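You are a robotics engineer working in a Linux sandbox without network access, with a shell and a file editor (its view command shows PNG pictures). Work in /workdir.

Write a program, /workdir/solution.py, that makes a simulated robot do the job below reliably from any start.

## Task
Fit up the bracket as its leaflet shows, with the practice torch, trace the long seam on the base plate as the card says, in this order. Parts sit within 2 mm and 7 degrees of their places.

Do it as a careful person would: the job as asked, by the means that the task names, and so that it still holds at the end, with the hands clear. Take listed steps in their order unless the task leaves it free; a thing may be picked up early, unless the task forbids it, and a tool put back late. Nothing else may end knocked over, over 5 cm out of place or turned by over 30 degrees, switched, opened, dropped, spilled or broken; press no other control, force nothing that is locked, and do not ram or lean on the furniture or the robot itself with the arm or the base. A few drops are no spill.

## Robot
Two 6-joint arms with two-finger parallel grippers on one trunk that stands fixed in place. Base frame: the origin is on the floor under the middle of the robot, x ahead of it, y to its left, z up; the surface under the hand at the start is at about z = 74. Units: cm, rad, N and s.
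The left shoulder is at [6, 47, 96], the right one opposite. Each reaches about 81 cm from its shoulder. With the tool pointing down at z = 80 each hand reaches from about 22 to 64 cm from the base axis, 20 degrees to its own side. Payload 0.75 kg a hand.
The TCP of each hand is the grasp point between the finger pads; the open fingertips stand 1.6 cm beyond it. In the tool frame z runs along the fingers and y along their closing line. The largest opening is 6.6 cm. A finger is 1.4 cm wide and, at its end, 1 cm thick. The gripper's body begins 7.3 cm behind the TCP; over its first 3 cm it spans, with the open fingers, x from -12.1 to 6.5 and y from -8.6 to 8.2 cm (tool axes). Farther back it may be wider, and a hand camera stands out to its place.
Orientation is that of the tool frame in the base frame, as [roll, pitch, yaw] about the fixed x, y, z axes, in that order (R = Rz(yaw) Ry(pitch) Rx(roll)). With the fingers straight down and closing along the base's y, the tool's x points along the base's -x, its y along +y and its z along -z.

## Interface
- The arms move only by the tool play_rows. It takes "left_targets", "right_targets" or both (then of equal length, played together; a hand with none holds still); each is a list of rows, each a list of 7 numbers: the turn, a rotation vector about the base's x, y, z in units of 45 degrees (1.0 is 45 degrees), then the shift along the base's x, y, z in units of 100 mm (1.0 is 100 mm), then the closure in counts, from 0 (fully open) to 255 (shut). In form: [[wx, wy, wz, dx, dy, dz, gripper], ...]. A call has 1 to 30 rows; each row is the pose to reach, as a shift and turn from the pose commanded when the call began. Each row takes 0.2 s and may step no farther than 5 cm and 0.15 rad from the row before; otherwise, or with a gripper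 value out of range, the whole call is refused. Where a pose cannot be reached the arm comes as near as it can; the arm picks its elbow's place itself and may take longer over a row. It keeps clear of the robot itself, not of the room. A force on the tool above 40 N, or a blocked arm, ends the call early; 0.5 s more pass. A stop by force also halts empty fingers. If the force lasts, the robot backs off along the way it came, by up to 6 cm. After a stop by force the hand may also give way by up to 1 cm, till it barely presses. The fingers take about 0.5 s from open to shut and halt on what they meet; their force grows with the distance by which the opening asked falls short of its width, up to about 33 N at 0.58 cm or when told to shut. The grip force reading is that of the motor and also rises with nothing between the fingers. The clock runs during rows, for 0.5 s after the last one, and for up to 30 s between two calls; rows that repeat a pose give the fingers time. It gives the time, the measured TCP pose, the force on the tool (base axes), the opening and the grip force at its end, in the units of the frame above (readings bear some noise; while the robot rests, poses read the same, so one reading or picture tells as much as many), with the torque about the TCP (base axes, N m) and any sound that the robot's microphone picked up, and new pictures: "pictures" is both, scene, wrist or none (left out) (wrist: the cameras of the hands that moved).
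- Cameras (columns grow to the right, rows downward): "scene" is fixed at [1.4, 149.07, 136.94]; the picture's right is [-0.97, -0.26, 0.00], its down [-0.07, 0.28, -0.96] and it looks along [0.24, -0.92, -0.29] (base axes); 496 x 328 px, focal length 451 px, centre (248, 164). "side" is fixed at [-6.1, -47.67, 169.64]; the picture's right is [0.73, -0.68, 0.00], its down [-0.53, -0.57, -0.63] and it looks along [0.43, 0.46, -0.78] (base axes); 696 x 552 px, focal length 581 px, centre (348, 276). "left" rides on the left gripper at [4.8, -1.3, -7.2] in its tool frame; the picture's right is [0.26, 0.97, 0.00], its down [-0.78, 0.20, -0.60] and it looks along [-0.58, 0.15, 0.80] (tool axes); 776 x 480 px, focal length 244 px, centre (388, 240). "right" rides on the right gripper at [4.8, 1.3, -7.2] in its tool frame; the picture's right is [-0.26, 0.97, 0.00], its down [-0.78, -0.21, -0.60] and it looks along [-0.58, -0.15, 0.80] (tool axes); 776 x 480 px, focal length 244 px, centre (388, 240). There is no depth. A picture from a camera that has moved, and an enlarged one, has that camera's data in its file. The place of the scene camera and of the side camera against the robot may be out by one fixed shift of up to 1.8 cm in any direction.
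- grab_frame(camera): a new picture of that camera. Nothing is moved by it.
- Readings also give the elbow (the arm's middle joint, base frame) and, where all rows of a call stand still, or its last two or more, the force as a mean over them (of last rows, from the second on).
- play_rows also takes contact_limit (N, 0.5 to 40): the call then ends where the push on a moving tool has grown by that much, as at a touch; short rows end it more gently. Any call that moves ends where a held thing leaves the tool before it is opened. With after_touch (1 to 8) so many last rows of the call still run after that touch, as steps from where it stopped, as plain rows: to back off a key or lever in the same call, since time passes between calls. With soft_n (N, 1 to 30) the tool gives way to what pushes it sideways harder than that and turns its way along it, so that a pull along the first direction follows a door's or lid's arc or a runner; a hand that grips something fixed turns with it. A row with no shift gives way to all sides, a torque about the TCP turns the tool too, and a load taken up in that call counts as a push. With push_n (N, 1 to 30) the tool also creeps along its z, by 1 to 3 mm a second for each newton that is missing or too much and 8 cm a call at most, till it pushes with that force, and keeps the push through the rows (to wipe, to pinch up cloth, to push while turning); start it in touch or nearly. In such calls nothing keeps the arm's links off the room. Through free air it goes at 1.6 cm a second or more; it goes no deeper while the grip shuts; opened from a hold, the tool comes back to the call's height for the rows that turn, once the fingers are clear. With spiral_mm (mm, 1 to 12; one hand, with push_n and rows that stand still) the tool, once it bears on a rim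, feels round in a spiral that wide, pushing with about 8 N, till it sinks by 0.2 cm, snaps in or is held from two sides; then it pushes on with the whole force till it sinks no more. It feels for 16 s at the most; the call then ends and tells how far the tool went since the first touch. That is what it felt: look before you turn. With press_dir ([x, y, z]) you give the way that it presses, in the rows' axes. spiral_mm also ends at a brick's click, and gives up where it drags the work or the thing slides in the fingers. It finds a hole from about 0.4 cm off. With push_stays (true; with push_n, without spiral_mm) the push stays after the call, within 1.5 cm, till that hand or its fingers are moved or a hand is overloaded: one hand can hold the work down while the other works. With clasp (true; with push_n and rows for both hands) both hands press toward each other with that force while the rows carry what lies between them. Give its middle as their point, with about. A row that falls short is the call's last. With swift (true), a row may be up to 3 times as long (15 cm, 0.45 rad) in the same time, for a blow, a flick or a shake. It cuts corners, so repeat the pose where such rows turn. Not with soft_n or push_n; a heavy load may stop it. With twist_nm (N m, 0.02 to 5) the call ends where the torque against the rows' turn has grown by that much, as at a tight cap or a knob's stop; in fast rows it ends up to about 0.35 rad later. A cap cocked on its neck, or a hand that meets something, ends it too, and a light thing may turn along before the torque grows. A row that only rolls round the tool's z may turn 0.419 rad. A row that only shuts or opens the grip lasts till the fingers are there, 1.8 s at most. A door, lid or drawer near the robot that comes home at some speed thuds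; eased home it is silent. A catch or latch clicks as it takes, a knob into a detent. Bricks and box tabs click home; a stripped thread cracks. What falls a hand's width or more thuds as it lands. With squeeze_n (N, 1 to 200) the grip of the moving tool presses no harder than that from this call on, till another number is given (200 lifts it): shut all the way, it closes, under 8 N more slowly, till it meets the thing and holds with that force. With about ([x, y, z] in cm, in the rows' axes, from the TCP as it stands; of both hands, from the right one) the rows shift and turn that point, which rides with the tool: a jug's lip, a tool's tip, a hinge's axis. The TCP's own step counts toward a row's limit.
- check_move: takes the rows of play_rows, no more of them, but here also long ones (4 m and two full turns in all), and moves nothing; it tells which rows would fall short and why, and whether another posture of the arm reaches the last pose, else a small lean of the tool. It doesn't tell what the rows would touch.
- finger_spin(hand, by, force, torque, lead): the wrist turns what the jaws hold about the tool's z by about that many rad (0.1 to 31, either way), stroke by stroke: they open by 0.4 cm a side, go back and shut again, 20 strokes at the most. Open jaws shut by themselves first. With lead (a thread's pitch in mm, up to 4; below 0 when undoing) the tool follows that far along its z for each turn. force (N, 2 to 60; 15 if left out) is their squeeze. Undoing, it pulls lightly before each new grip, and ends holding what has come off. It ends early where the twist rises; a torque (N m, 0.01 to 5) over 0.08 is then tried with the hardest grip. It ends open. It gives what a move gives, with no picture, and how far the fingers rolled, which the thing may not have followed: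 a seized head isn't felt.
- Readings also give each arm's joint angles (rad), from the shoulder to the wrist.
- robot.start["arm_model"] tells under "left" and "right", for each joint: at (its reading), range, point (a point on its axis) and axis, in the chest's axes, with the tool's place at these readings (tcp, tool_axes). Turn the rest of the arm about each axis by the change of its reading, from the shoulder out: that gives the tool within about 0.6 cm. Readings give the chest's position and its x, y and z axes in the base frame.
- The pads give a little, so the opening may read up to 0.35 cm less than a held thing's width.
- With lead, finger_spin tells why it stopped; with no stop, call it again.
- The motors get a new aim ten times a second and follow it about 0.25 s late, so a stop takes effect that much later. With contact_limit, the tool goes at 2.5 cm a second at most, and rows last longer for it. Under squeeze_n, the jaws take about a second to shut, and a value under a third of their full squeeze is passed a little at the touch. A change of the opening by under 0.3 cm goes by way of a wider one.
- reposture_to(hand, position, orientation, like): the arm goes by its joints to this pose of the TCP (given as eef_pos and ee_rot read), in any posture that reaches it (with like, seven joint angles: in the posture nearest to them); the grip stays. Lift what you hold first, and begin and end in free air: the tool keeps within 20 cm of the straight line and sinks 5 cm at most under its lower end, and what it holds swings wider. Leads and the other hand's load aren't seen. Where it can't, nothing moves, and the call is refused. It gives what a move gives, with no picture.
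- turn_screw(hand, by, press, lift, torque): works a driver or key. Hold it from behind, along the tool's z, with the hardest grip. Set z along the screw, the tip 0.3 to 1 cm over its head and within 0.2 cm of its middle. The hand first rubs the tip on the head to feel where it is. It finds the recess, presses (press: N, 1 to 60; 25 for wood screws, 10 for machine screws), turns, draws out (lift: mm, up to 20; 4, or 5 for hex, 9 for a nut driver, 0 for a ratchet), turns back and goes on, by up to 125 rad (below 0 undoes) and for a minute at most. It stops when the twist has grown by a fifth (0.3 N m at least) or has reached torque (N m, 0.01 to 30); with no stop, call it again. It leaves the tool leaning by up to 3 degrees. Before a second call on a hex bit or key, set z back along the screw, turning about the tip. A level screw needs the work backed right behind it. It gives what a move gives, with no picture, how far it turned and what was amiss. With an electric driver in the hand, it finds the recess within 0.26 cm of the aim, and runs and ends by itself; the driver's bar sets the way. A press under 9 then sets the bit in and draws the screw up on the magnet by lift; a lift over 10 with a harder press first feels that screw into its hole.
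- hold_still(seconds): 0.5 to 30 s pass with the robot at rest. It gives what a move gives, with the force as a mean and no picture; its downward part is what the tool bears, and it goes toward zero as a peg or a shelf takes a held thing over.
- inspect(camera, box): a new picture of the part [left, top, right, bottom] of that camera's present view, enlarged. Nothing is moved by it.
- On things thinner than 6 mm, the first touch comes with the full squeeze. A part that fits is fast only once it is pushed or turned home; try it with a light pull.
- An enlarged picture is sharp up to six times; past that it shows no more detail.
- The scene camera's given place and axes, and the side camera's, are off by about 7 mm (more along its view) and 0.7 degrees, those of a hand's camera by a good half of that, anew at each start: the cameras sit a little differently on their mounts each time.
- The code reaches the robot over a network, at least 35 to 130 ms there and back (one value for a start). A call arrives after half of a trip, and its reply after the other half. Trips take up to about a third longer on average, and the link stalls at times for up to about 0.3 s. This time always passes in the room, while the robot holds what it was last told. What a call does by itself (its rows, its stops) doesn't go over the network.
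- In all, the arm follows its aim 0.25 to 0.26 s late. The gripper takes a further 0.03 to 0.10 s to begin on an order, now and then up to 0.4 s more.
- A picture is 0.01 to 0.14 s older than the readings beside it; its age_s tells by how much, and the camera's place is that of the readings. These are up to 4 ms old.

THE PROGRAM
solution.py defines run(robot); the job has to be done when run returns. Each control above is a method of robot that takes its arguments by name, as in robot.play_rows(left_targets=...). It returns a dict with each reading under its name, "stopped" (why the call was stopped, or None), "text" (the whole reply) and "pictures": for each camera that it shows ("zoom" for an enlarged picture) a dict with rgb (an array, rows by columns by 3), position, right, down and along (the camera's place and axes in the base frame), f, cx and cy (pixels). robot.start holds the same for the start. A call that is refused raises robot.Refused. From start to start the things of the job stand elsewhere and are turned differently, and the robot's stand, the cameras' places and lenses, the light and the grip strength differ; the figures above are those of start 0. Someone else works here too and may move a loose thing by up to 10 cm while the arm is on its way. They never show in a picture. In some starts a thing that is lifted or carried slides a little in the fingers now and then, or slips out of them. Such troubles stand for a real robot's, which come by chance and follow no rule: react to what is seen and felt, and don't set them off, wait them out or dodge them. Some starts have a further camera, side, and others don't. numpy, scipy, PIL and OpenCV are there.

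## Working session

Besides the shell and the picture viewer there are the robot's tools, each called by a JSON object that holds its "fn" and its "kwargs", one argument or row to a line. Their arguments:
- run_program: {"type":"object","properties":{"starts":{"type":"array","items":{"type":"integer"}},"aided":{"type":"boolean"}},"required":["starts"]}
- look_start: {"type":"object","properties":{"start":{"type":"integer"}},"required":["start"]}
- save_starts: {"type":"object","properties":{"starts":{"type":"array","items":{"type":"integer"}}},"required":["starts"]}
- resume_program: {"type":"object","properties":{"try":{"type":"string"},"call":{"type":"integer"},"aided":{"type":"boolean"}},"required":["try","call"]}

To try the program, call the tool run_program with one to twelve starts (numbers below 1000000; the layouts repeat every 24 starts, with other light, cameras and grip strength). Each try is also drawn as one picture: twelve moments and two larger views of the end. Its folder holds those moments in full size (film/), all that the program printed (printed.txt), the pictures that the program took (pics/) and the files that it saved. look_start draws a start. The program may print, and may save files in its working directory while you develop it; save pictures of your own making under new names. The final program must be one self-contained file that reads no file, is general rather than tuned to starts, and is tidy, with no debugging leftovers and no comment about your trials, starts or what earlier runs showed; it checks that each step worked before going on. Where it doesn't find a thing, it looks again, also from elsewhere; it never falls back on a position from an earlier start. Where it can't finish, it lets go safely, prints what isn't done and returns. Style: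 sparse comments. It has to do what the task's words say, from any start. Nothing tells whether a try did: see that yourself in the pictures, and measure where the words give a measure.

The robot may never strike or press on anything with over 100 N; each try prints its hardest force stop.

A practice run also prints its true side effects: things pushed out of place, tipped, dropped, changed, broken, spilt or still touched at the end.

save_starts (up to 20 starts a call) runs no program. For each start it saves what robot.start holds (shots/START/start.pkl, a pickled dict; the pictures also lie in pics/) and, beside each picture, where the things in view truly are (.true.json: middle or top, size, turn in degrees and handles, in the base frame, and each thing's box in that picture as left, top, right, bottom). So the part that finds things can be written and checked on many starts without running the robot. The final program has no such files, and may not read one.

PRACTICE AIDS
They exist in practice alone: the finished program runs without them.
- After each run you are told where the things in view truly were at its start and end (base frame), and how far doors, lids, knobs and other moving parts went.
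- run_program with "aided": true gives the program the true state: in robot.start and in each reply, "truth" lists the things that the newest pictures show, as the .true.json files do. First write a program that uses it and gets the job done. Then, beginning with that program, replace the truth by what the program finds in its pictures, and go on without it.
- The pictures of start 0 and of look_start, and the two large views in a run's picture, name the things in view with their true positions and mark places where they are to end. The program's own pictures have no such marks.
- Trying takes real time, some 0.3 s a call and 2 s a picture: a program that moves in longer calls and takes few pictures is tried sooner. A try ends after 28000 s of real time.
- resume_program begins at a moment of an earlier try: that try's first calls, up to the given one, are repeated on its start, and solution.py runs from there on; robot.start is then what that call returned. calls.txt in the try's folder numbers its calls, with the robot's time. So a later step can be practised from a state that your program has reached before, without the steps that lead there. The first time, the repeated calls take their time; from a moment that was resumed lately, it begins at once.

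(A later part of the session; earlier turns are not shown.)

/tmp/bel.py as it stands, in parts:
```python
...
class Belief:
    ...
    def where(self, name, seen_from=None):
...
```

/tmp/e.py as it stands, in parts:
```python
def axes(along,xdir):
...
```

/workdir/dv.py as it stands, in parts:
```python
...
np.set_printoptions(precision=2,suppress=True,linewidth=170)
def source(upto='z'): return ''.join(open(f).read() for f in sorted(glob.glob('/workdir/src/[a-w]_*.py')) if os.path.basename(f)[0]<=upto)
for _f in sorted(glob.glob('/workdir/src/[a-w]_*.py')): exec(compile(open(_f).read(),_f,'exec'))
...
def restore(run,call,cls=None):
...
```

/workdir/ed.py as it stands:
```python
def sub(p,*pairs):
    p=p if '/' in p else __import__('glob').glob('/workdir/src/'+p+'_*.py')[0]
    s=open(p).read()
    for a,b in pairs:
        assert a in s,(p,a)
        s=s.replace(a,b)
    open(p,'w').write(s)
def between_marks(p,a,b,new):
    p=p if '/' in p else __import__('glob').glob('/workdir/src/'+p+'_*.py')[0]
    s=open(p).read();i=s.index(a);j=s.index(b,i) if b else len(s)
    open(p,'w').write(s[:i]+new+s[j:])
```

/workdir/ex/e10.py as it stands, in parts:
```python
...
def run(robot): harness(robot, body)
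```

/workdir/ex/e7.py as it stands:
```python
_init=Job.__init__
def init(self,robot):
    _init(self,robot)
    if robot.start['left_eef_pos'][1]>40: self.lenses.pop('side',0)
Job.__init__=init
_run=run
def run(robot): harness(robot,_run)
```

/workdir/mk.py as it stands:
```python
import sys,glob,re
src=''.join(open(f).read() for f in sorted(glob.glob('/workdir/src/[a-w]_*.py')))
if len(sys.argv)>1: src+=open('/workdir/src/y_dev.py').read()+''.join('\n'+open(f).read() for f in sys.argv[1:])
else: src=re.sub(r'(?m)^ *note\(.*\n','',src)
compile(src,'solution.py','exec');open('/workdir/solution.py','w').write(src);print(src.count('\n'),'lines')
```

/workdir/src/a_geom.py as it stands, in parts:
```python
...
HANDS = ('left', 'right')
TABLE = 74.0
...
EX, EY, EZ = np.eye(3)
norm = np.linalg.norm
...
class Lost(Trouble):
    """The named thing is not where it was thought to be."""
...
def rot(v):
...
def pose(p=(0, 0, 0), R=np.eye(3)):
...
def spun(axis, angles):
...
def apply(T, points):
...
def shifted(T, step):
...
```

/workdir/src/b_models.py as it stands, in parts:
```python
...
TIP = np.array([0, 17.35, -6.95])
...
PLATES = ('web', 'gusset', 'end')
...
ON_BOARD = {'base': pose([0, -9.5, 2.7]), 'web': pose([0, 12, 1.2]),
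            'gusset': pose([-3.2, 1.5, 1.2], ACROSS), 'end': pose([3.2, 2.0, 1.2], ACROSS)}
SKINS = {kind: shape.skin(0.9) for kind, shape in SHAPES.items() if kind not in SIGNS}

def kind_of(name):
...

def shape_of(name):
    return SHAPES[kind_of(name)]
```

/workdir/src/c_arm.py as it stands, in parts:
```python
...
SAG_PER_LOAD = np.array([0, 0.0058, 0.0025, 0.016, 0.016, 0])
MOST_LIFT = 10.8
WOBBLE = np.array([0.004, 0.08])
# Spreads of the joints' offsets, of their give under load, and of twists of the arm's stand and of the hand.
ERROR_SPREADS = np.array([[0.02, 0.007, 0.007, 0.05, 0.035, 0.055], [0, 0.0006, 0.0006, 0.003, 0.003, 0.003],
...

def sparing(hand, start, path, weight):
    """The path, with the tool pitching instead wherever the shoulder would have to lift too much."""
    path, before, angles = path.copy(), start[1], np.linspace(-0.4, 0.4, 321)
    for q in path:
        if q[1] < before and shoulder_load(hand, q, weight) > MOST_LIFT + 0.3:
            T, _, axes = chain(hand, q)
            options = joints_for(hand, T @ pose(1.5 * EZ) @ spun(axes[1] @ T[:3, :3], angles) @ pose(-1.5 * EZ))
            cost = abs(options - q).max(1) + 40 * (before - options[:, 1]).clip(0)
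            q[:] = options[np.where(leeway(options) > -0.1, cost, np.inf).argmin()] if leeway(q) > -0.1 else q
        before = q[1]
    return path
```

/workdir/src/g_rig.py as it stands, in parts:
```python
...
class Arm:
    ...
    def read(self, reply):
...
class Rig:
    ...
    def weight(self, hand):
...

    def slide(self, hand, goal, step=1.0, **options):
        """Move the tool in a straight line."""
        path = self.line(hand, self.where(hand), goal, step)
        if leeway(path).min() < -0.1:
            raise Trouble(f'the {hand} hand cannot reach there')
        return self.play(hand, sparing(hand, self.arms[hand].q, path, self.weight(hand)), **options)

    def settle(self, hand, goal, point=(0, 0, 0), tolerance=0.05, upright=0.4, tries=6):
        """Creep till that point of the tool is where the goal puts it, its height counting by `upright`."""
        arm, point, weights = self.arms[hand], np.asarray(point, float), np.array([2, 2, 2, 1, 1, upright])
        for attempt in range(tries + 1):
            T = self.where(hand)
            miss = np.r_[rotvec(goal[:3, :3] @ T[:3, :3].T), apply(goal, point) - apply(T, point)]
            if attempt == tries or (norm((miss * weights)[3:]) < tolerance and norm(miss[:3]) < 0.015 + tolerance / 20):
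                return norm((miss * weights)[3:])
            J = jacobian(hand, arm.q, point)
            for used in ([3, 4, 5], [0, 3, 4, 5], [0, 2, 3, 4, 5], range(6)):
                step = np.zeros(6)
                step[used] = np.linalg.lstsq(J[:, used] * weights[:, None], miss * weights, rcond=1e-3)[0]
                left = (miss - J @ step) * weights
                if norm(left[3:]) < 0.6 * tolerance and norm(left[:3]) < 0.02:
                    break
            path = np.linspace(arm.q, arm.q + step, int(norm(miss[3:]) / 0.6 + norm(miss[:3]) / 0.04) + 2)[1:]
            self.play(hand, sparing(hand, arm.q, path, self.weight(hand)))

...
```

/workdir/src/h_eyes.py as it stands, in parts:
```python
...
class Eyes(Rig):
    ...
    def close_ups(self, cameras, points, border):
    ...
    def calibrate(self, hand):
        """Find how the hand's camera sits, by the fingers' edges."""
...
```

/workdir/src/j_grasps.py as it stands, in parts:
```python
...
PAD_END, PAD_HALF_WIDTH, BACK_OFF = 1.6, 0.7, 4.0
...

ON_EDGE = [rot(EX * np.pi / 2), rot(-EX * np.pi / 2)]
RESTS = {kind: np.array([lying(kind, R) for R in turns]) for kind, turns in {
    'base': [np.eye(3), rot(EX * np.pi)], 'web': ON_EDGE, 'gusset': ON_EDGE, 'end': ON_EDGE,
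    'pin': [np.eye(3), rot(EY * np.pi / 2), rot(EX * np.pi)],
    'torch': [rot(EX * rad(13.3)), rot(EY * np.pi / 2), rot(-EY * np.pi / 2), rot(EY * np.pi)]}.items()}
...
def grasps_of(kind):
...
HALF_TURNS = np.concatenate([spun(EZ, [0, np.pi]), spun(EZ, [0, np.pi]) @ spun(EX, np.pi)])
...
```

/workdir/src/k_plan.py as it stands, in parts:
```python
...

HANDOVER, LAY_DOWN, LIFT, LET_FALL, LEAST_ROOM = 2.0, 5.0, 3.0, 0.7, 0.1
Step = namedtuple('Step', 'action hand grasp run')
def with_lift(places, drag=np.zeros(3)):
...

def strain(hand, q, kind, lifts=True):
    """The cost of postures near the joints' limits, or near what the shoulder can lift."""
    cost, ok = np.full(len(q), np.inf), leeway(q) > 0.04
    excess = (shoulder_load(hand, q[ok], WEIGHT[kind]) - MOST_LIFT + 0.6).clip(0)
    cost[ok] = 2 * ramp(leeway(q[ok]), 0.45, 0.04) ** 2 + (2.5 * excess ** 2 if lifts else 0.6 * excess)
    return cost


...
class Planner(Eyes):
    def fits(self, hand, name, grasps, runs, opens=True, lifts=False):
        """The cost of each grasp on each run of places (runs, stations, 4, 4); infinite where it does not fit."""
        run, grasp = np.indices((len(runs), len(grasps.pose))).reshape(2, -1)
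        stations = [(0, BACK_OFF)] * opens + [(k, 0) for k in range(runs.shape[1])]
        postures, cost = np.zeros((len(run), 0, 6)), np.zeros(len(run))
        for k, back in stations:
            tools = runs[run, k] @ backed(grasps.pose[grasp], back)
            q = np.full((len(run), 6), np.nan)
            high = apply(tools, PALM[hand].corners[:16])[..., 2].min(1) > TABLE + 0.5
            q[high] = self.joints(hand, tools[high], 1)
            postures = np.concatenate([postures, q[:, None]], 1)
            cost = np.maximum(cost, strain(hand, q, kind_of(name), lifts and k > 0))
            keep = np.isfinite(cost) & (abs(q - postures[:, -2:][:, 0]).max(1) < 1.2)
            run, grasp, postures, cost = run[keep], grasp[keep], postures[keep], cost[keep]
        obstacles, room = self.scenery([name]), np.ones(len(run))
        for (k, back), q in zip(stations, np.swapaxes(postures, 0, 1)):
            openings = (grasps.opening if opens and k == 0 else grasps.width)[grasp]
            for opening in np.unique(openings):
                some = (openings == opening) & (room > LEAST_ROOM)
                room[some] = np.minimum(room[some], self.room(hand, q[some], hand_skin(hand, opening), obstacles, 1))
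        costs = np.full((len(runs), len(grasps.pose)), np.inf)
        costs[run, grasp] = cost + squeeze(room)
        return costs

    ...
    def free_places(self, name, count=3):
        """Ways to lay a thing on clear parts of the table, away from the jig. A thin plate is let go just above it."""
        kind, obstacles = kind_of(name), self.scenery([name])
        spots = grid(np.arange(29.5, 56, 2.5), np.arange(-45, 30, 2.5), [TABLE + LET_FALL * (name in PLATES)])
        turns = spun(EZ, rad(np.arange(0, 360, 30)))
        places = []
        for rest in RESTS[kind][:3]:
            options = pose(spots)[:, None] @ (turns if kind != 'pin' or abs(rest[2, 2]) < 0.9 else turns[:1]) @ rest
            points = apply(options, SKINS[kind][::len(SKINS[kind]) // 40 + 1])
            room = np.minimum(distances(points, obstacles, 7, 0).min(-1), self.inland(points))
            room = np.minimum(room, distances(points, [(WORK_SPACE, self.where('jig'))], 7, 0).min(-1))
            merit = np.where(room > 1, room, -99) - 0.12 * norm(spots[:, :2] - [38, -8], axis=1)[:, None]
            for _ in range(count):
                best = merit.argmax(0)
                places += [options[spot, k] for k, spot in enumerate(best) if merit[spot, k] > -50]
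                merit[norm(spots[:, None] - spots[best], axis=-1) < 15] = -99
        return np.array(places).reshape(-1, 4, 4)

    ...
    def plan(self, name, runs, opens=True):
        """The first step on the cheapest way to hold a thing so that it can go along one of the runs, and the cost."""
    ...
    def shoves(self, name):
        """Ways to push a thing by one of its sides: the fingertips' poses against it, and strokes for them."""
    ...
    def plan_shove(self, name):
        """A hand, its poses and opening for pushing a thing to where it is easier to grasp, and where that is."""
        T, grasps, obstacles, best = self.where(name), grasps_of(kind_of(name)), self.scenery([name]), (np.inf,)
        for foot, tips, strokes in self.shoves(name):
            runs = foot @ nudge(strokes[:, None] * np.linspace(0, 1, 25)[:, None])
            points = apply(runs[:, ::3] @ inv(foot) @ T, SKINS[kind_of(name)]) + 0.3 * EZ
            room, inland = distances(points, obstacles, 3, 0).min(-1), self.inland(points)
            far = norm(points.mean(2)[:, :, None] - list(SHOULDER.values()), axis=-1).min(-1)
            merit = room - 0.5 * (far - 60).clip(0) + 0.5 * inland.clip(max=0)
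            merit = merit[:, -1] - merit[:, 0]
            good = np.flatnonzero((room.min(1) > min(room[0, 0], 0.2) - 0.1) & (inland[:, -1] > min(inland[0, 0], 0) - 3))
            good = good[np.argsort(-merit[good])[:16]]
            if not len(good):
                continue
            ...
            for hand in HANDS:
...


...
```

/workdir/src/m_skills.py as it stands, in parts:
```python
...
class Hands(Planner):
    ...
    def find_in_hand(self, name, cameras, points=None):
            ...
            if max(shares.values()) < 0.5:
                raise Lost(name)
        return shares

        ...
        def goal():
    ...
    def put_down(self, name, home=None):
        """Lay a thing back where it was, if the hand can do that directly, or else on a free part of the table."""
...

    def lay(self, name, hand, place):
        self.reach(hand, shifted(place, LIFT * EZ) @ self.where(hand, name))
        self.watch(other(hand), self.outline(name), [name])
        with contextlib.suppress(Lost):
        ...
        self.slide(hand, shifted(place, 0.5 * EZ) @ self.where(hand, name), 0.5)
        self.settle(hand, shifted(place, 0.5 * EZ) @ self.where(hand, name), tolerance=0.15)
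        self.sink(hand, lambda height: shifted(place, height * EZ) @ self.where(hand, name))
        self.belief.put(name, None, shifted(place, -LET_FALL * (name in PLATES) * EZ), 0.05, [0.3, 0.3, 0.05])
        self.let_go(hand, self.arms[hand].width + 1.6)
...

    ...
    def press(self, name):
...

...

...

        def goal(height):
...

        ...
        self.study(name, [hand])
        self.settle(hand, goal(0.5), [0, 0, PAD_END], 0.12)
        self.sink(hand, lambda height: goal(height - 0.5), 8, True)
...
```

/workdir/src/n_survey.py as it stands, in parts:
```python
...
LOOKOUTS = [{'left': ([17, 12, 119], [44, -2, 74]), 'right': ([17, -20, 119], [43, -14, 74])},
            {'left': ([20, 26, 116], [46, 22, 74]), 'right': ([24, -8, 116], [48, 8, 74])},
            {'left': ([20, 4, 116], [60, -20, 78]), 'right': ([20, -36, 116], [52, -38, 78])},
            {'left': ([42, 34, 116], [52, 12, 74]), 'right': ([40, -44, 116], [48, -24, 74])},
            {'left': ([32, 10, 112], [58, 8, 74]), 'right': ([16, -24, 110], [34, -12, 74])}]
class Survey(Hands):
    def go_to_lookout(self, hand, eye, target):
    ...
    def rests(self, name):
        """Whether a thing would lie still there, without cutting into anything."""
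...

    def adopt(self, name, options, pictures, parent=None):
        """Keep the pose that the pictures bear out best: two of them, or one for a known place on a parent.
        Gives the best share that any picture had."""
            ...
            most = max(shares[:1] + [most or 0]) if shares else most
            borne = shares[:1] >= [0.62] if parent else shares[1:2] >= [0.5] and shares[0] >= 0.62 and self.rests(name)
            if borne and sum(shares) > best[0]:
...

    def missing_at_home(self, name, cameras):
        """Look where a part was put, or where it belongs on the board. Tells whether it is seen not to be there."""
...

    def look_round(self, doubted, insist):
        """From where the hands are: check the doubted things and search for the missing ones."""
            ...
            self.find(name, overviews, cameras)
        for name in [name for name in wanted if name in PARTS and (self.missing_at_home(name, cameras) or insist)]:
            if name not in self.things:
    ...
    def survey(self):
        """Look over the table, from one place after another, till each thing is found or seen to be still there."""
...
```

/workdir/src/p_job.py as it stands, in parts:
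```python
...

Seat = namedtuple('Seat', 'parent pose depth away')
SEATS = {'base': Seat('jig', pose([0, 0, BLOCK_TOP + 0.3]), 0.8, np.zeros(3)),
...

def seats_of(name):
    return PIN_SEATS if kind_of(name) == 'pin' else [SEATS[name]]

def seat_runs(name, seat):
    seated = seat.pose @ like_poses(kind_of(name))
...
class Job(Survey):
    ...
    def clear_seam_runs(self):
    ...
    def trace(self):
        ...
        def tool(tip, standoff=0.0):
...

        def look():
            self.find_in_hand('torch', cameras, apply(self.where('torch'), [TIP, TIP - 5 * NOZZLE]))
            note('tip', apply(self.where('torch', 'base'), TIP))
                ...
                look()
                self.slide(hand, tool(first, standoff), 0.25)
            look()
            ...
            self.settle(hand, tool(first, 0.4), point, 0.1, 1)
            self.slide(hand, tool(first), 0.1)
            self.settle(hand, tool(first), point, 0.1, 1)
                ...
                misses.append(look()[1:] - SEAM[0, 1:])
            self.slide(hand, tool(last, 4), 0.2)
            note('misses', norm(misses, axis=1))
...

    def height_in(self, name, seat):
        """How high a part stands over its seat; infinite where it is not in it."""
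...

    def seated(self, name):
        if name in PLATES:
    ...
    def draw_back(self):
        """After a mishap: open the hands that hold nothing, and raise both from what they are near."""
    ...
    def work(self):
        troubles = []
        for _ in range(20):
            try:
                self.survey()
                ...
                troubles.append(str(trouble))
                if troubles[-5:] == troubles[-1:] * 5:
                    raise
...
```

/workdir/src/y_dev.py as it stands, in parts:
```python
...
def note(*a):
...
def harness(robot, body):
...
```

View /tmp/a.png

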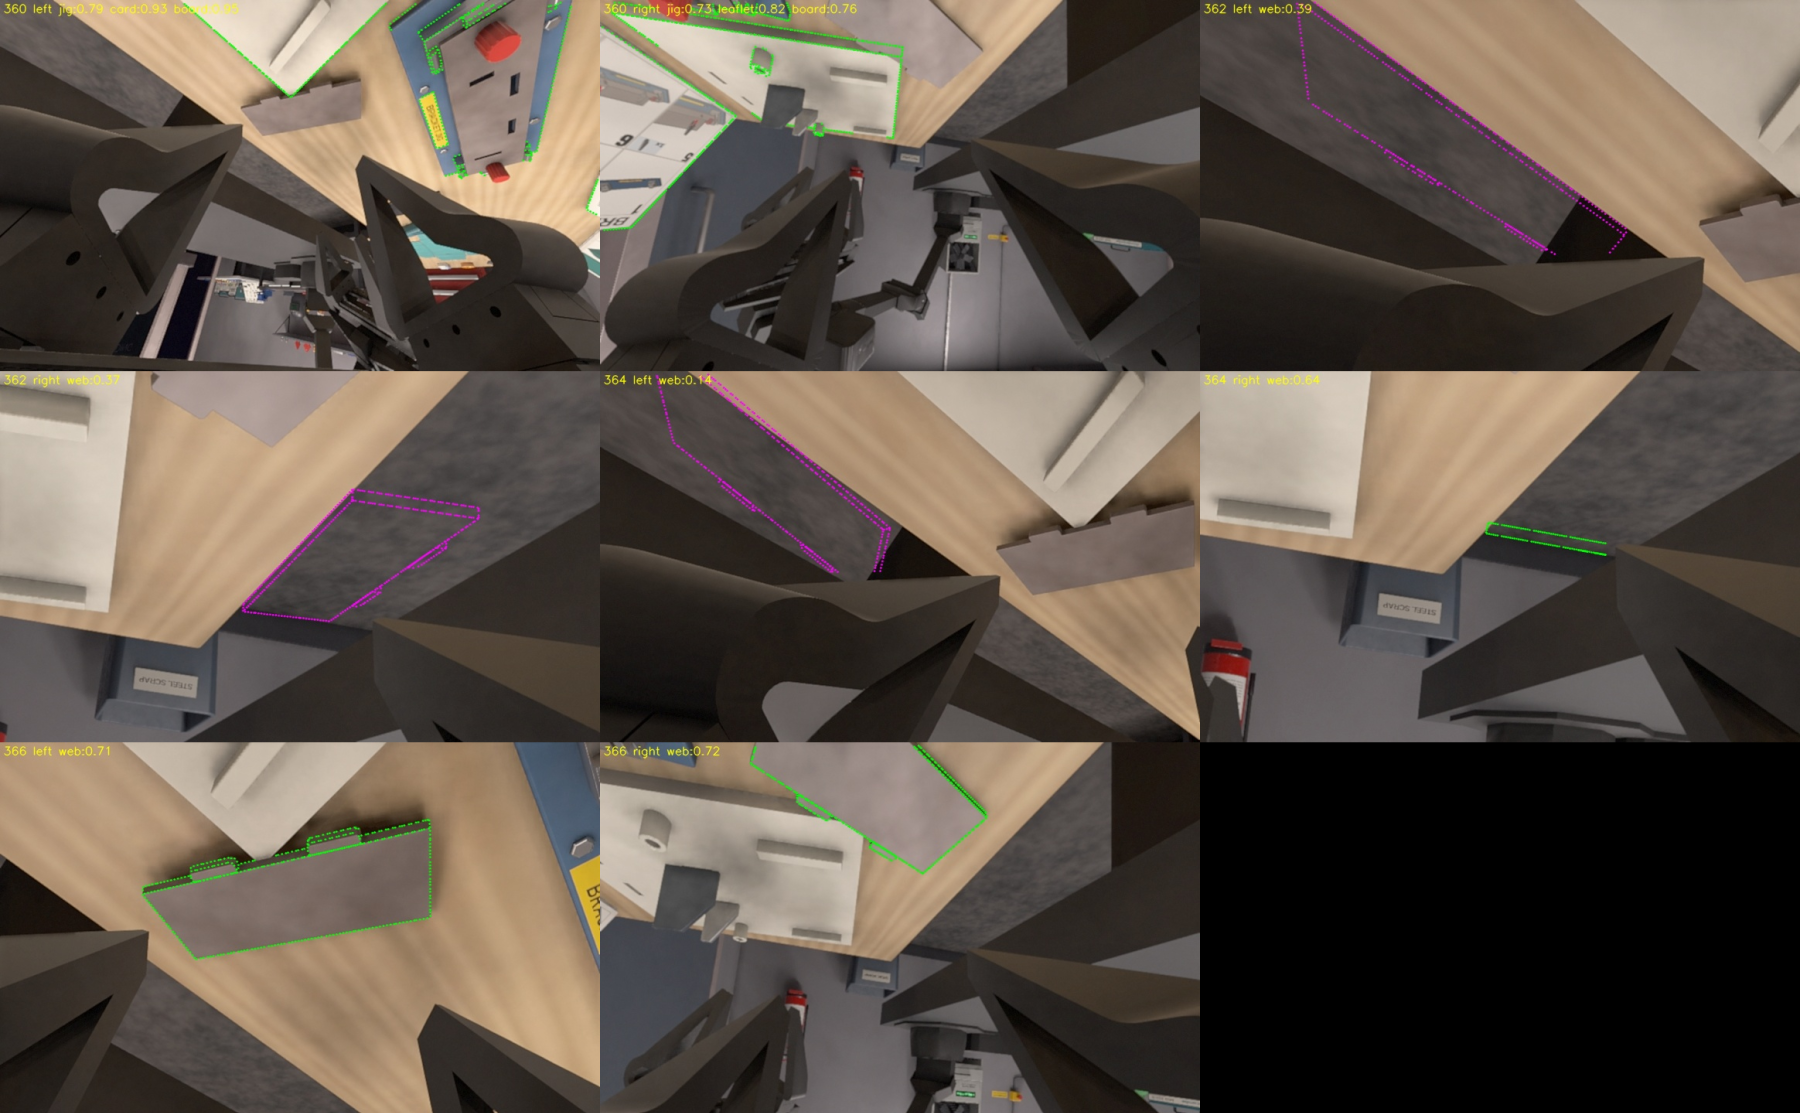

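```bash
cd /workdir; cp -r src /tmp/src_035; grep -n "class Lost" -B4 -A3 src/*.py; cat > /tmp/e1.py <<'P'
import sys
sys.path.insert(0,'/workdir')
from ed import *
sub('c',('''def sparing(hand, start, path, weight):
    """The path, with the tool pitching instead wherever the shoulder would have to lift too much."""''',
'''def sparing(hand, start, path, weight, point):
    """The path, with the tool pitching about a point instead wherever the shoulder would have to lift too much."""'''),
('T @ pose(1.5 * EZ) @ spun(axes[1] @ T[:3, :3], angles) @ pose(-1.5 * EZ)','T @ pose(point) @ spun(axes[1] @ T[:3, :3], angles) @ pose(-point)'),
('MOST_LIFT = 10.8\n','MOST_LIFT = 10.8\nFINGERTIPS = 1.5 * EZ\n'))
sub('g',('def slide(self, hand, goal, step=1.0, **options):','def slide(self, hand, goal, step=1.0, point=FINGERTIPS, **options):'),
('sparing(hand, self.arms[hand].q, path, self.weight(hand)), **options)','sparing(hand, self.arms[hand].q, path, self.weight(hand), point), **options)'),
('def settle(self, hand, goal, point=(0, 0, 0), tolerance','def settle(self, hand, goal, point=FINGERTIPS, tolerance'),
('arm, point, weights = self.arms[hand], np.asarray(point, float), np.array([2, 2, 2, 1, 1, upright])','arm, weights = self.arms[hand], np.array([2, 2, 2, 1, 1, upright])'),
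('sparing(hand, arm.q, path, self.weight(hand)))','sparing(hand, arm.q, path, self.weight(hand), point))'),
("        raise Lost(name)","        raise Lost(f'the {name} is not where it was')"))
sub('m',("self.settle(hand, goal(0.5), [0, 0, PAD_END], 0.12)","self.settle(hand, goal(0.5), tolerance=0.12)"),
("raise Lost(name)","raise Lost(f'the {name} is not seen in the hand')"),
("""        self.settle(hand, shifted(place, 0.5 * EZ) @ self.where(hand, name), tolerance=0.15)
""","""        self.settle(hand, shifted(place, 0.5 * EZ) @ self.where(hand, name), tolerance=0.15, turn=0.008 if stands else None)
"""),
("""    def lay(self, name, hand, place):
""","""    def lay(self, name, hand, place):
        stands = name in PLATES and not let_fall(name, place)
"""),
("shifted(place, -LET_FALL * (name in PLATES) * EZ), 0.05,","shifted(place, -let_fall(name, place) * EZ), 0.02 if stands else 0.05,"))
sub('g',("tolerance=0.05, upright=0.4, tries=6):","tolerance=0.05, upright=0.4, turn=None, tries=6):"),
("        arm, weights = self.arms[hand], np.array([2, 2, 2, 1, 1, upright])\n","        arm, weights, turn = self.arms[hand], np.array([2, 2, 2, 1, 1, upright]), turn or 0.015 + tolerance / 20\n"),
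("norm(miss[:3]) < 0.015 + tolerance / 20):","norm(miss[:3]) < turn):"),
("norm(left[:3]) < 0.02:","norm(left[:3]) < min(0.02, 1.4 * turn):"))
sub('j',("ON_EDGE = [rot(EX * np.pi / 2), rot(-EX * np.pi / 2)]","FLAT_OR_UPRIGHT = [rot(EX * np.pi / 2), rot(-EX * np.pi / 2), np.eye(3)]"),
("'base': [np.eye(3), rot(EX * np.pi)], 'web': ON_EDGE, 'gusset': ON_EDGE, 'end': ON_EDGE,","'base': [np.eye(3), rot(EX * np.pi)], **dict.fromkeys(PLATES, FLAT_OR_UPRIGHT),"))
sub('k',("HANDOVER, LAY_DOWN, LIFT, LET_FALL, LEAST_ROOM = 2.0, 5.0, 3.0, 0.7, 0.1","HANDOVER, LAY_DOWN, LIFT, LEAST_ROOM = 2.0, 5.0, 3.0, 0.1"),
("def strain(",'''def let_fall(name, place):
    """A thin plate that is laid flat is let go just above the table."""
    return 0.7 * (name in PLATES and place[2, 2] < 0.5)


def strain('''),
('away from the jig. A thin plate is let go just above it."""','away from the jig."""'),
("[TABLE + LET_FALL * (name in PLATES)])","[TABLE])"),
("            options = pose(spots)[:, None] @","            options = pose(spots + let_fall(name, rest) * EZ)[:, None] @"),
("lifts and k > 0))","lifts and k > 0 or not opens))"),
("            merit = merit[:, -1] - merit[:, 0]\n","            merit = merit[:, -1] - merit[:, 0] + 0.1 * propped * strokes[:, 3]\n"),
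("        for foot, tips, strokes in self.shoves(name):\n","        propped = name in ('base', *PLATES) and abs(T[2, :3]).max() < 0.99\n        for foot, tips, strokes in self.shoves(name):\n"))
s=open('/workdir/src/p_job.py').read()
i,j=s.index('Seat = namedtuple'),s.index('SEAM = ');seats=s[i:j];s=s[:i]+s[j:]
i,j=s.index('def seats_of'),s.index('def seat_runs');seats_of=s[i:j];s=s[:i]+s[j:]
i,j=s.index('    def height_in'),s.index('    def seated');height=s[i:j];s=s[:i]+s[j:]
open('/workdir/src/p_job.py','w').write(s)
sub('b',("SKINS = {kind",seats+"SKINS = {kind"),("def shape_of(name):",seats_of+"def shape_of(name):"))
between_marks('n','    def missing_at_home','    def look_round',height+'''    def homes(self, name):
        """Where a part was put, or else belongs or may have slipped into: each a parent and poses on it."""
        if name in self.placed:
            return [(self.placed[name].parent, self.placed[name].pose[None])]
        homes = [('board', ON_BOARD[name] @ HALF_TURNS[:{'base': 4, 'web': 1}.get(name, 2)])] if name in ON_BOARD else []
        twins = [thing for thing in self.things if kind_of(thing) == kind_of(name)]
        for seat in seats_of(name) if name in self.taken and name != 'torch' else []:
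            if all(self.height_in(twin, seat) > 2 for twin in twins):
                homes.append((seat.parent, shifted(seat.pose, np.arange(0, seat.depth / 2, 0.4)[:, None] * EZ)))
        return homes

    def missing_at_home(self, name, cameras):
        """Look for a part at its homes. Tells whether to search for it elsewhere."""
        expected, share = name in self.placed or name in ON_BOARD and name not in self.taken, None
        for parent, options in self.homes(name):
            if parent in self.things and name not in self.things:
                pictures = self.close_ups(cameras, apply(self.where(parent) @ options[0], shape_of(name).corners), 3)
                share = self.adopt(name, options, pictures, parent, expected)
        return name not in self.things and (share is not None or not expected)

''')
sub('n',("def adopt(self, name, options, pictures, parent=None):","def adopt(self, name, options, pictures, parent=None, expected=False):"),
("two of them, or one for a known place on a parent.","two of them, or one where the thing is expected."),
("borne = shares[:1] >= [0.62] if parent else shares[1:2] >= [0.5] and shares[0] >= 0.62 and self.rests(name)","borne = shares[:1] >= [0.62] and (expected or shares[1:2] >= [0.5]) and (parent or self.rests(name))"),
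("and (self.missing_at_home(name, cameras) or insist)]:","and (self.missing_at_home(name, cameras) or insist)]:"))
sub('p',("""        def look():
""","""        def creep(goal, step):
            self.slide(hand, goal, step, apply(self.where('torch', hand), TIP))

        def look():
"""),
("self.slide(hand, tool(first, standoff), 0.25)","creep(tool(first, standoff), 0.25)"),
("self.slide(hand, tool(first), 0.1)","creep(tool(first), 0.1)"),
("self.slide(hand, tool(last, 4), 0.2)","creep(tool(last, 4), 0.2)"),
("        for _ in range(20):\n","        for _ in range(30):\n"),
("if troubles[-5:] == troubles[-1:] * 5:","if troubles[-5:] == troubles[-1:] * 5 and not isinstance(trouble, Lost):"))
P
python3 /tmp/e1.py; grep -n "LET_FALL\|ON_EDGE" src/*.py ex/e10.py; cat > /tmp/t1.py <<'P'
import sys,time
sys.path.insert(0,'/workdir')
import dv
from dv import *
dv.note=lambda *a: print(*a)
print({k:len(grasps_of(k).pose) for k in PLATES})
r=restore('035_start115',366)
print(bool(r.plan_shove('web')))
def show(st,c): print(round(c,1),st.action,st.hand,st.grasp.width,st.grasp.pose[:3,2],st.run[0][:3,3],st.run[0][2,:3])
r=restore('035_start115',178)
t=time.time();show(*r.plan('web',with_lift(r.free_places('web'))));print(time.time()-t)
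r=restore('035_start114',335)
show(*r.plan('torch',r.clear_seam_runs(),False))
P
python3 /tmp/t1.py
```

```text
src/a_geom.py-23-class Trouble(Exception):
src/a_geom.py-24-    """A step did not work."""
src/a_geom.py-25-
src/a_geom.py-26-
src/a_geom.py:27:class Lost(Trouble):
src/a_geom.py-28-    """The named thing is not where it was thought to be."""
src/a_geom.py-29-
src/a_geom.py-30-
ex/e10.py:47:            job.lay('web', hand, shifted(home, LET_FALL * EZ))
{'web': 564, 'gusset': 914, 'end': 952}
shove web left [ 0.    0.   -0.21  4.56  0.19  0.  ] 16.0 16.930671773012733
shove web right [ 0.    0.   -0.17  6.1  -1.79  0.  ] 16.0 16.430672995353348
True
2.8 pick left 0.5 [ 0.87  0.   -0.5 ] [60.04 14.98 75.03] [-0.    0.01  1.  ]
7.700372934341431
4.5 pick right 3.0 [ 0.   -0.26 -0.97] [34.82 -9.37 77.06] [0.   0.21 0.98]
```

```bash
cd /workdir; sed -i 's/"""The named thing is not where it was thought to be."""/"""A thing is not where it was thought to be."""/' src/a_geom.py; cat > /tmp/t1.py <<'P'
import sys,time
sys.path.insert(0,'/workdir')
import dv
from dv import *
for k in PLATES:
    g=grasps_of(k);a=len(g.pose);RESTS[k]=RESTS[k][:2];grasps_of.cache_clear();print(k,a,len(grasps_of(k).pose))
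P
python3 /tmp/t1.py
cat > ex/e11.py <<'P'
def body(robot):
    job = Job(robot)
    for hand in HANDS:
        job.go_to_lookout(hand, *LOOKOUTS[0][hand])
        job.calibrate(hand)
    job.survey()
    for name in ('web', 'end', 'gusset', 'web', 'end', 'gusset'):
        try:
            job.put_down(name)
            t = [(x['centre'], x.get('tilt')) for x in robot.truth if name in x['name']]
            note('X', name, t, job.where(name)[:3, 3], job.where(name)[2, :3])
        except Trouble as t:
            note('X TROUBLE', name, repr(t))
            job.draw_back()
            job.survey()


def run(robot): harness(robot, body)
P
python3 mk.py ex/e11.py
```

```text
web 564 564
gusset 914 914
end 952 952
2649 lines
```

{"fn": "run_program", "kwargs": {
  "starts": [116,118],
  "aided": true
}}

```text
start 116: the program ran to its end; ended at 560 s after 231 calls; force stops 0; side effects: none; picture: runs/038_start116/film.png
truly, at the start (base frame, cm): base plate middle [37.2, 6.5, 76.7], turned -96.0 degrees; web plate middle [58.5, 4.3, 77.9], turned -96.0 degrees; small gusset middle [48.5, 8.5, 77.5], turned -6.0 degrees; end plate middle [48.2, 2.1, 78.2], turned -6.0 degrees; red lock pin middle [60.5, -5.7, 76.1], turned 84.0 degrees; red lock pin middle [66.5, 5.0, 76.2], turned 161.0 degrees; practice torch middle [52.3, -31.7, 78.0], turned 109.0 degrees; cream parts board middle [46.6, 5.5, 75.7], turned -96.0 degrees
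truly, at the end (base frame, cm): base plate middle [37.2, 6.5, 76.7], turned -96.0 degrees; web plate middle [48.5, 19.5, 77.3], turned -1.0 degrees; small gusset middle [40.1, -12.8, 76.9], turned -1.0 degrees; end plate middle [37.6, -30.1, 77.6], turned -91.0 degrees; red lock pin middle [60.5, -5.7, 76.1], turned 84.0 degrees; red lock pin middle [66.5, 5.0, 76.2], turned 161.0 degrees; practice torch middle [52.3, -31.7, 78.0], turned 109.0 degrees; cream parts board middle [46.6, 5.5, 75.7], turned -96.0 degrees; leaflet middle [86.0, -2.2, 87.3], turned -87.0 degrees
truly, parts that move: teal mailer left inner wall turns from 90 (shut) to 0 (open) degrees: -0 at the start, -0 to -0 on the way, -0 at the end

start 118: the program ran to its end; ended at 517 s after 220 calls; force stops 0; side effects: none; picture: runs/038_start118/film.png
truly, at the start (base frame, cm): base plate middle [32.3, 12.1, 76.7], turned -96.0 degrees; web plate middle [53.6, 9.8, 77.9], turned -96.0 degrees; small gusset middle [43.6, 14.1, 77.5], turned -6.0 degrees; end plate middle [43.3, 7.7, 78.2], turned -6.0 degrees; red lock pin middle [47.9, 3.8, 77.4], turned 18.0 degrees; red lock pin middle [62.3, 17.7, 76.2], turned -176.0 degrees; practice torch middle [36.4, -21.9, 75.5], turned 152.0 degrees; cream parts board middle [41.7, 11.0, 75.7], turned -96.0 degrees; torch run card middle [70.7, -40.8, 87.3], turned -90.0 degrees
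truly, at the end (base frame, cm): base plate middle [32.3, 12.1, 76.7], turned -96.0 degrees; web plate middle [32.8, -7.8, 77.3], turned 119.0 degrees; small gusset middle [30.2, -18.0, 76.9], turned 89.0 degrees; end plate middle [37.6, -5.2, 77.6], turned -1.0 degrees; red lock pin middle [47.9, 3.9, 77.4], turned 18.0 degrees; red lock pin middle [62.3, 17.7, 76.2], turned -176.0 degrees; practice torch middle [36.4, -21.9, 75.5], turned 152.0 degrees; cream parts board middle [41.7, 11.1, 75.7], turned -96.0 degrees; leaflet middle [77.8, 1.7, 87.3], turned -93.0 degrees
```

```bash
cd /workdir; for r in 116 118; do grep -E '\] (X|SOUND|STOP|Trace|plan)' runs/038_start$r/trace.txt | cut -c1-130; done
```

```text
[59] plan web 5.2 pick left w0.5 c2.3 z[ 0.71  0.   -0.71] p[-4.74  0.    5.52] (5.1s)
[70] plan web 0.0 finish left w0.5 cinf z[ 0.71 -0.   -0.7 ] p[-4.84  0.03  5.67] (4.4s)
[87] X web [([51.0, 19.5, 77.3], 0)] [49.53 19.98 74.57] [0.   0.01 1.  ]
[87] plan end 2.1 pick left w0.5 c0.9 z[ 0.71  0.   -0.71] p[-0.68  0.    3.78] (11.7s)
[100] plan end 1.1 finish left w0.5 cinf z[ 0.7   0.   -0.72] p[-0.73 -0.    3.75] (10.8s)
[115] X end [([40.0, -12.8, 77.6], 0)] [ 39.37 -12.39  74.57] [-0.  0.  1.]
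[115] plan gusset 1.2 pick left w0.5 c0.9 z[ 0.71  0.   -0.71] p[-0.35  0.    2.55] (11.1s)
[127] plan gusset 0.3 finish left w0.4 cinf z[ 0.69 -0.   -0.72] p[-0.2   0.01  2.51] (9.3s)
[143] X gusset [([32.8, -9.9, 76.9], 0)] [32.12 -9.56 74.58] [-0.  0.  1.]
[143] plan web 1.2 pick left w0.5 c1.2 z[-0.  0. -1.] p[0.   0.   4.65] (3.3s)
[161] plan web 0.0 finish left w0.5 cinf z[ 0.01  0.   -1.  ] p[-0.23 -0.02  4.74] (3.1s)
[176] X web [([48.5, 19.5, 77.3], 0)] [47.48 19.98 74.57] [0.   0.01 1.  ]
[176] plan end 0.9 pick right w0.5 c0.9 z[ 0.71  0.   -0.71] p[-0.14  0.    4.52] (9.2s)
[188] plan end 0.0 finish right w0.5 cinf z[ 0.72 -0.01 -0.7 ] p[-0.53  0.07  4.86] (8.9s)
[203] X end [([37.6, -30.1, 77.6], 0)] [ 36.99 -29.83  74.57] [0.   0.01 1.  ]
[203] plan gusset 1.0 pick right w0.5 c1.0 z[-0.  0. -1.] p[-1.2   0.    2.45] (8.6s)
[216] plan gusset 0.0 finish right w0.4 cinf z[-0.01  0.   -1.  ] p[-1.24 -0.01  2.51] (9.6s)
[231] X gusset [([40.1, -12.8, 76.9], 0)] [ 39.35 -12.42  74.57] [ 0.01 -0.    1.  ]
[50] plan web 2.4 pick left w0.5 c1.7 z[ 0.5   0.   -0.87] p[-3.03  0.    5.15] (6.8s)
[60] plan web 0.1 finish left w0.5 cinf z[ 0.5   0.   -0.87] p[-3.03 -0.02  5.04] (5.2s)
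[77] X web [([32.8, -7.8, 77.3], 0)] [31.99 -7.46 74.57] [-0.  0.  1.]
[77] plan end 1.0 pick left w0.5 c0.9 z[ 0.71  0.   -0.71] p[-0.14  0.    4.52] (11.3s)
[88] plan end 0.1 finish left w0.5 cinf z[ 0.71  0.   -0.71] p[-0.13 -0.03  4.53] (10.6s)
[102] X end [([37.7, -5.4, 77.6], 0)] [36.83 -5.1  74.57] [0. 0. 1.]
[102] plan gusset 1.5 pick left w0.5 c1.1 z[ 0.5   0.   -0.87] p[0.66 0.   4.28] (12.4s)
[117] plan gusset 0.4 finish left w0.4 cinf z[ 0.52  0.   -0.86] p[ 0.69 -0.03  4.23] (12.2s)
[135] X gusset [([30.2, -12.5, 76.9], 0)] [ 29.43 -12.33  74.58] [0.01 0.   1.  ]
[135] plan web 1.2 pick right w0.5 c1.2 z[-0.  0. -1.] p[0.   0.   4.65] (3.6s)
[149] plan web 0.0 finish right w0.5 cinf z[-0.  0. -1.] p[ 0.08 -0.03  4.64] (4.3s)
[165] X web [([32.8, -7.8, 77.3], 0)] [31.98 -7.52 74.59] [ 0.01 -0.    1.  ]
[165] plan end 1.0 pick right w0.5 c1.0 z[ 0.26  0.   -0.97] p[-1.08  0.    4.21] (11.5s)
[180] plan end 0.0 finish right w0.5 cinf z[ 0.27  0.   -0.96] p[-1.11 -0.02  4.2 ] (7.6s)
[194] X end [([37.6, -5.2, 77.6], 0)] [36.84 -5.02 74.56] [-0.  0.  1.]
[194] plan gusset 1.0 pick right w0.5 c1.0 z[-0.  0. -1.] p[-1.2   0.    2.45] (9.5s)
[204] plan gusset 0.0 finish right w0.4 cinf z[ 0.  0. -1.] p[-1.24  0.    2.34] (8.6s)
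[220] X gusset [([30.2, -18.0, 76.9], 0)] [ 29.45 -17.81  74.58] [0.01 0.   1.  ]
```

```bash
cd /workdir; python3 mk.py ex/e7.py; ls runs | tail -4; df -h /workdir | tail -1
```

```text
2638 lines
037_start105
037_start115
038_start116
038_start118
/dev/vda        252G   11G   71G  14% /
```

{"fn": "run_program", "kwargs": {
  "starts": [114,115,116,119],
  "aided": true
}}

```text
start 114: the program ran to its end; ended at 874 s after 461 calls; force stops 0; side effects: none; picture: runs/039_start114/film.png
truly, at the start (base frame, cm): base plate middle [45.6, 35.0, 76.7], turned -94.0 degrees; web plate middle [67.0, 33.5, 77.9], turned -94.0 degrees; small gusset middle [56.8, 37.4, 77.5], turned -4.0 degrees; end plate middle [56.8, 31.0, 78.2], turned -4.0 degrees; red lock pin middle [63.5, 30.7, 77.4], turned -93.0 degrees; red lock pin middle [42.8, 17.3, 76.2], turned -46.0 degrees; practice torch middle [37.8, -5.5, 75.5], turned -34.0 degrees; cream parts board middle [55.1, 34.4, 75.7], turned -94.0 degrees
truly, at the end (base frame, cm): base plate middle [56.6, 6.0, 77.1], turned -90.0 degrees; web plate middle [58.3, 6.3, 80.1], turned -90.0 degrees; small gusset middle [56.0, 11.7, 79.7], turned 1.0 degrees; end plate middle [56.6, -1.2, 80.4], turned 0.0 degrees; red lock pin middle [56.6, 15.7, 77.6], turned -152.0 degrees; red lock pin middle [56.6, -3.7, 77.6], turned 6.0 degrees; practice torch middle [47.8, -29.8, 75.5], turned -91.0 degrees; teal mailer left inner wall middle [43.6, -43.4, 74.1], turned to -0.0 degrees (shut 90.0, open 0.0); teal mailer left front ear middle [35.7, -50.7, 74.1], turned to -0.0 degrees (shut 90.0, open 0.0); teal mailer left wall top middle [43.6, -46.5, 74.1], turned to -0.0 degrees (shut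 90.0, open 0.0); teal mailer left outer wall middle [43.6, -49.7, 74.1], turned to -0.0 degrees (shut 90.0, open 0.0); cream parts board middle [55.1, 34.4, 75.7], turned -94.0 degrees; teal mailer left back ear middle [51.5, -50.7, 74.1], turned to 0.0 degrees (shut 90.0, open 0.0); teal mailer front wall middle [35.6, -62.0, 74.1], turned to 0.0 degrees (shut 90.0, open 0.0); teal mailer middle [43.6, -62.0, 74.1], turned -90.0 degrees
truly, parts that move: teal mailer left inner wall turns from 90 (shut) to 0 (open) degrees: -0 at the start, -0 to -0 on the way, -0 at the end; teal mailer left front ear turns from 90 (shut) to 0 (open) degrees: -0 at the start, -0 to -0 on the way, -0 at the end; teal mailer left outer wall turns from 90 (shut) to 0 (open) degrees: -0 at the start, -0 to -0 on the way, -0 at the end; teal mailer left back ear turns from 90 (shut) to 0 (open) degrees: 0 at the start, 0 to 0 on the way, 0 at the end; teal mailer front wall turns from 90 (shut) to 0 (open) degrees: 0 at the start, 0 to 0 on the way, 0 at the end; teal mailer left lid wing turns from 90 (shut) to 0 (open) degrees: 0 at the start, 0 to 0 on the way, 0 at the end; teal mailer left wall top turns from 90 (shut) to 0 (open) degrees: -0 at the start, -0 to -0 on the way, -0 at the end; teal mailer back wall turns from 90 (shut) to 0 (open) degrees: -0 at the start, -0 to -0 on the way, -0 at the end

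start 115: the program ran to its end; ended at 2214 s after 1034 calls; force stops 0; side effects: none; picture: runs/039_start115/film.png
truly, at the start (base frame, cm): base plate middle [39.4, -16.7, 74.9], turned -176.0 degrees; web plate middle [60.0, 15.0, 77.9], turned -84.0 degrees; small gusset middle [49.3, 17.1, 77.5], turned 6.0 degrees; end plate middle [50.4, 10.8, 78.2], turned 6.0 degrees; red lock pin middle [65.7, 14.9, 74.9], turned -83.0 degrees; red lock pin middle [30.9, -23.9, 76.2], turned 176.0 degrees; practice torch middle [32.3, -49.7, 75.5], turned 143.0 degrees; teal mailer left inner wall middle [38.6, -63.4, 74.1], turned to -0.0 degrees (shut 90.0, open 0.0); teal mailer left wall top middle [38.6, -66.5, 74.1], turned to -0.0 degrees (shut 90.0, open 0.0); torch run card middle [74.8, -41.7, 87.3], turned -84.0 degrees; teal mailer left outer wall middle [38.6, -69.7, 74.1], turned to -0.0 degrees (shut 90.0, open 0.0); teal mailer left back ear middle [46.5, -70.8, 74.1], turned to 0.0 degrees (shut 90.0, open 0.0); teal mailer left front ear middle [30.7, -70.8, 74.1], turned to -0.0 degrees (shut 90.0, open 0.0)
truly, at the end (base frame, cm): base plate middle [51.6, -14.0, 77.1], turned -90.0 degrees; web plate middle [57.9, -13.2, 75.2], turned -90.0 degrees; small gusset middle [51.0, -8.2, 79.7], turned 0.0 degrees; end plate middle [51.6, -21.1, 80.4], turned 0.0 degrees; red lock pin middle [51.6, -4.3, 77.6], turned -163.0 degrees; red lock pin middle [51.6, -23.7, 77.7], turned -167.0 degrees; practice torch middle [35.4, -54.2, 75.5], turned 142.0 degrees; teal mailer left inner wall middle [38.6, -63.4, 74.1], turned to -0.0 degrees (shut 90.0, open 0.0)
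truly, parts that move: teal mailer left inner wall turns from 90 (shut) to 0 (open) degrees: -0 at the start, -0 to -0 on the way, -0 at the end; teal mailer left wall top turns from 90 (shut) to 0 (open) degrees: -0 at the start, -0 to -0 on the way, -0 at the end; teal mailer left outer wall turns from 90 (shut) to 0 (open) degrees: -0 at the start, -0 to -0 on the way, -0 at the end; teal mailer left back ear turns from 90 (shut) to 0 (open) degrees: 0 at the start, 0 to 0 on the way, 0 at the end; teal mailer left front ear turns from 90 (shut) to 0 (open) degrees: -0 at the start, -0 to -0 on the way, -0 at the end; teal mailer left lid wing turns from 90 (shut) to 0 (open) degrees: 0 at the start, 0 to 0 on the way, 0 at the end; teal mailer front wall turns from 90 (shut) to 0 (open) degrees: 0 at the start, 0 to 0 on the way, 0 at the end; teal mailer back wall turns from 90 (shut) to 0 (open) degrees: -0 at the start, -0 to -0 on the way, -0 at the end
Stopped: no way to move the web
Not done: web, seam

start 116: the program ran to its end; ended at 1258 s after 573 calls; force stops 1, the hardest at 45 N; side effects: none; picture: runs/039_start116/film.png
truly, at the start (base frame, cm): base plate middle [37.2, 6.5, 76.7], turned -96.0 degrees; web plate middle [58.5, 4.3, 77.9], turned -96.0 degrees; small gusset middle [48.5, 8.5, 77.5], turned -6.0 degrees; end plate middle [48.2, 2.1, 78.2], turned -6.0 degrees; red lock pin middle [60.5, -5.7, 76.1], turned 84.0 degrees; red lock pin middle [66.5, 5.0, 76.2], turned 161.0 degrees; practice torch middle [52.3, -31.7, 78.0], turned 109.0 degrees; cream parts board middle [46.6, 5.5, 75.7], turned -96.0 degrees
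truly, at the end (base frame, cm): base plate middle [56.6, -24.0, 77.1], turned -90.0 degrees; web plate middle [58.3, -23.6, 80.1], turned -90.0 degrees; small gusset middle [56.0, -18.2, 79.7], turned 0.0 degrees; end plate middle [56.6, -31.1, 80.4], turned 0.0 degrees; red lock pin middle [56.6, -33.7, 77.6], turned 142.0 degrees; red lock pin middle [56.6, -14.3, 77.7], turned 105.0 degrees; practice torch middle [39.9, -26.9, 75.5], turned -131.0 degrees
truly, parts that move: teal mailer left inner wall turns from 90 (shut) to 0 (open) degrees: -0 at the start, -0 to -0 on the way, -0 at the end; teal mailer left wall top turns from 90 (shut) to 0 (open) degrees: -0 at the start, -0 to -0 on the way, -0 at the end

start 119: the program ran to its end; ended at 1148 s after 510 calls; force stops 0; side effects: none; picture: runs/039_start119/film.png
truly, at the start (base frame, cm): base plate middle [32.0, 12.9, 76.7], turned -95.0 degrees; web plate middle [53.5, 11.0, 77.9], turned -95.0 degrees; small gusset middle [43.3, 15.1, 77.5], turned -5.0 degrees; end plate middle [43.2, 8.7, 78.2], turned -5.0 degrees; red lock pin middle [60.1, 4.6, 76.2], turned -180.0 degrees; red lock pin middle [39.5, 26.2, 76.2], turned -38.0 degrees; practice torch middle [38.7, -46.4, 75.5], turned -15.0 degrees
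truly, at the end (base frame, cm): base plate middle [51.6, -19.0, 77.1], turned -90.0 degrees; web plate middle [53.3, -18.5, 80.1], turned -90.0 degrees; small gusset middle [51.0, -13.1, 79.7], turned 0.0 degrees; end plate middle [51.6, -26.1, 80.4], turned 0.0 degrees; red lock pin middle [51.6, -9.3, 77.6], turned -163.0 degrees; red lock pin middle [51.6, -28.7, 77.6], turned -38.0 degrees; practice torch middle [38.8, -46.4, 75.5], turned -16.0 degrees
truly, parts that move: teal mailer left inner wall turns from 90 (shut) to 0 (open) degrees: -0 at the start, -0 to -0 on the way, -0 at the end; teal mailer left wall top turns from 90 (shut) to 0 (open) degrees: -0 at the start, -0 to -0 on the way, -0 at the end; teal mailer left outer wall turns from 90 (shut) to 0 (open) degrees: -0 at the start, -0 to -0 on the way, -0 at the end; teal mailer left front ear turns from 90 (shut) to 0 (open) degrees: -0 at the start, -0 to -0 on the way, -0 at the end; teal mailer left back ear turns from 90 (shut) to 0 (open) degrees: 0 at the start, 0 to 0 on the way, 0 at the end; teal mailer left lid wing turns from 90 (shut) to 0 (open) degrees: 0 at the start, 0 to 0 on the way, 0 at the end; teal mailer back wall turns from 90 (shut) to 0 (open) degrees: -0 at the start, -0 to -0 on the way, -0 at the end; teal mailer front wall turns from 90 (shut) to 0 (open) degrees: 0 at the start, 0 to 0 on the way, 0 at the end
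```

```bash
cd /workdir; python3 sm.py 039
```

```text
start114 misspin0,pin1 misspin1 |57 base |90 pin 0 snap |137 pin 0 snap |182 web |219 gusset |258 end layR |322 seam passL tip0.27 passR bead1.0/1.0 cpu166
start115 misstorch |48 base STOP !63 Lost('the base is not where it was') |81 base STOP !96 Lost('the base is not where it was') |113 base STOP !131 Lost('the base is not where it was') |147 pin 0 snap |185 pin 1 !192 Lost('the pin 1 is not where it was') misspin1 |257 pin 1 passR snap |362 web |404 gusset passR |515 end passR |580 seam tip0.33 bead1.0/0.0 !661 Trouble('the bead has gaps') |670 seam tip0.51 tip0.33 |752 pin 1 |772 seam !777 Lost('the torc ... b') |1032 web !1032 Trouble('no way to move the web') cpu494
start116 |50 base passR slid |130 pin 0 snap |175 pin 0 slid passR layR STOP !274 Trouble('the right hand touched something on its way to the pin 0') |291 pin 0 snap |332 web |379 gusset passR slid |438 end |477 seam tip0.36 bead1.0/1.0 cpu337
start119 misstorch |61 base passR |116 pin 0 passR snap |184 pin 0 layR snap |259 web passR |316 gusset passR |383 end slid |424 seam tip0.37 bead1.0/1.0 cpu329
```

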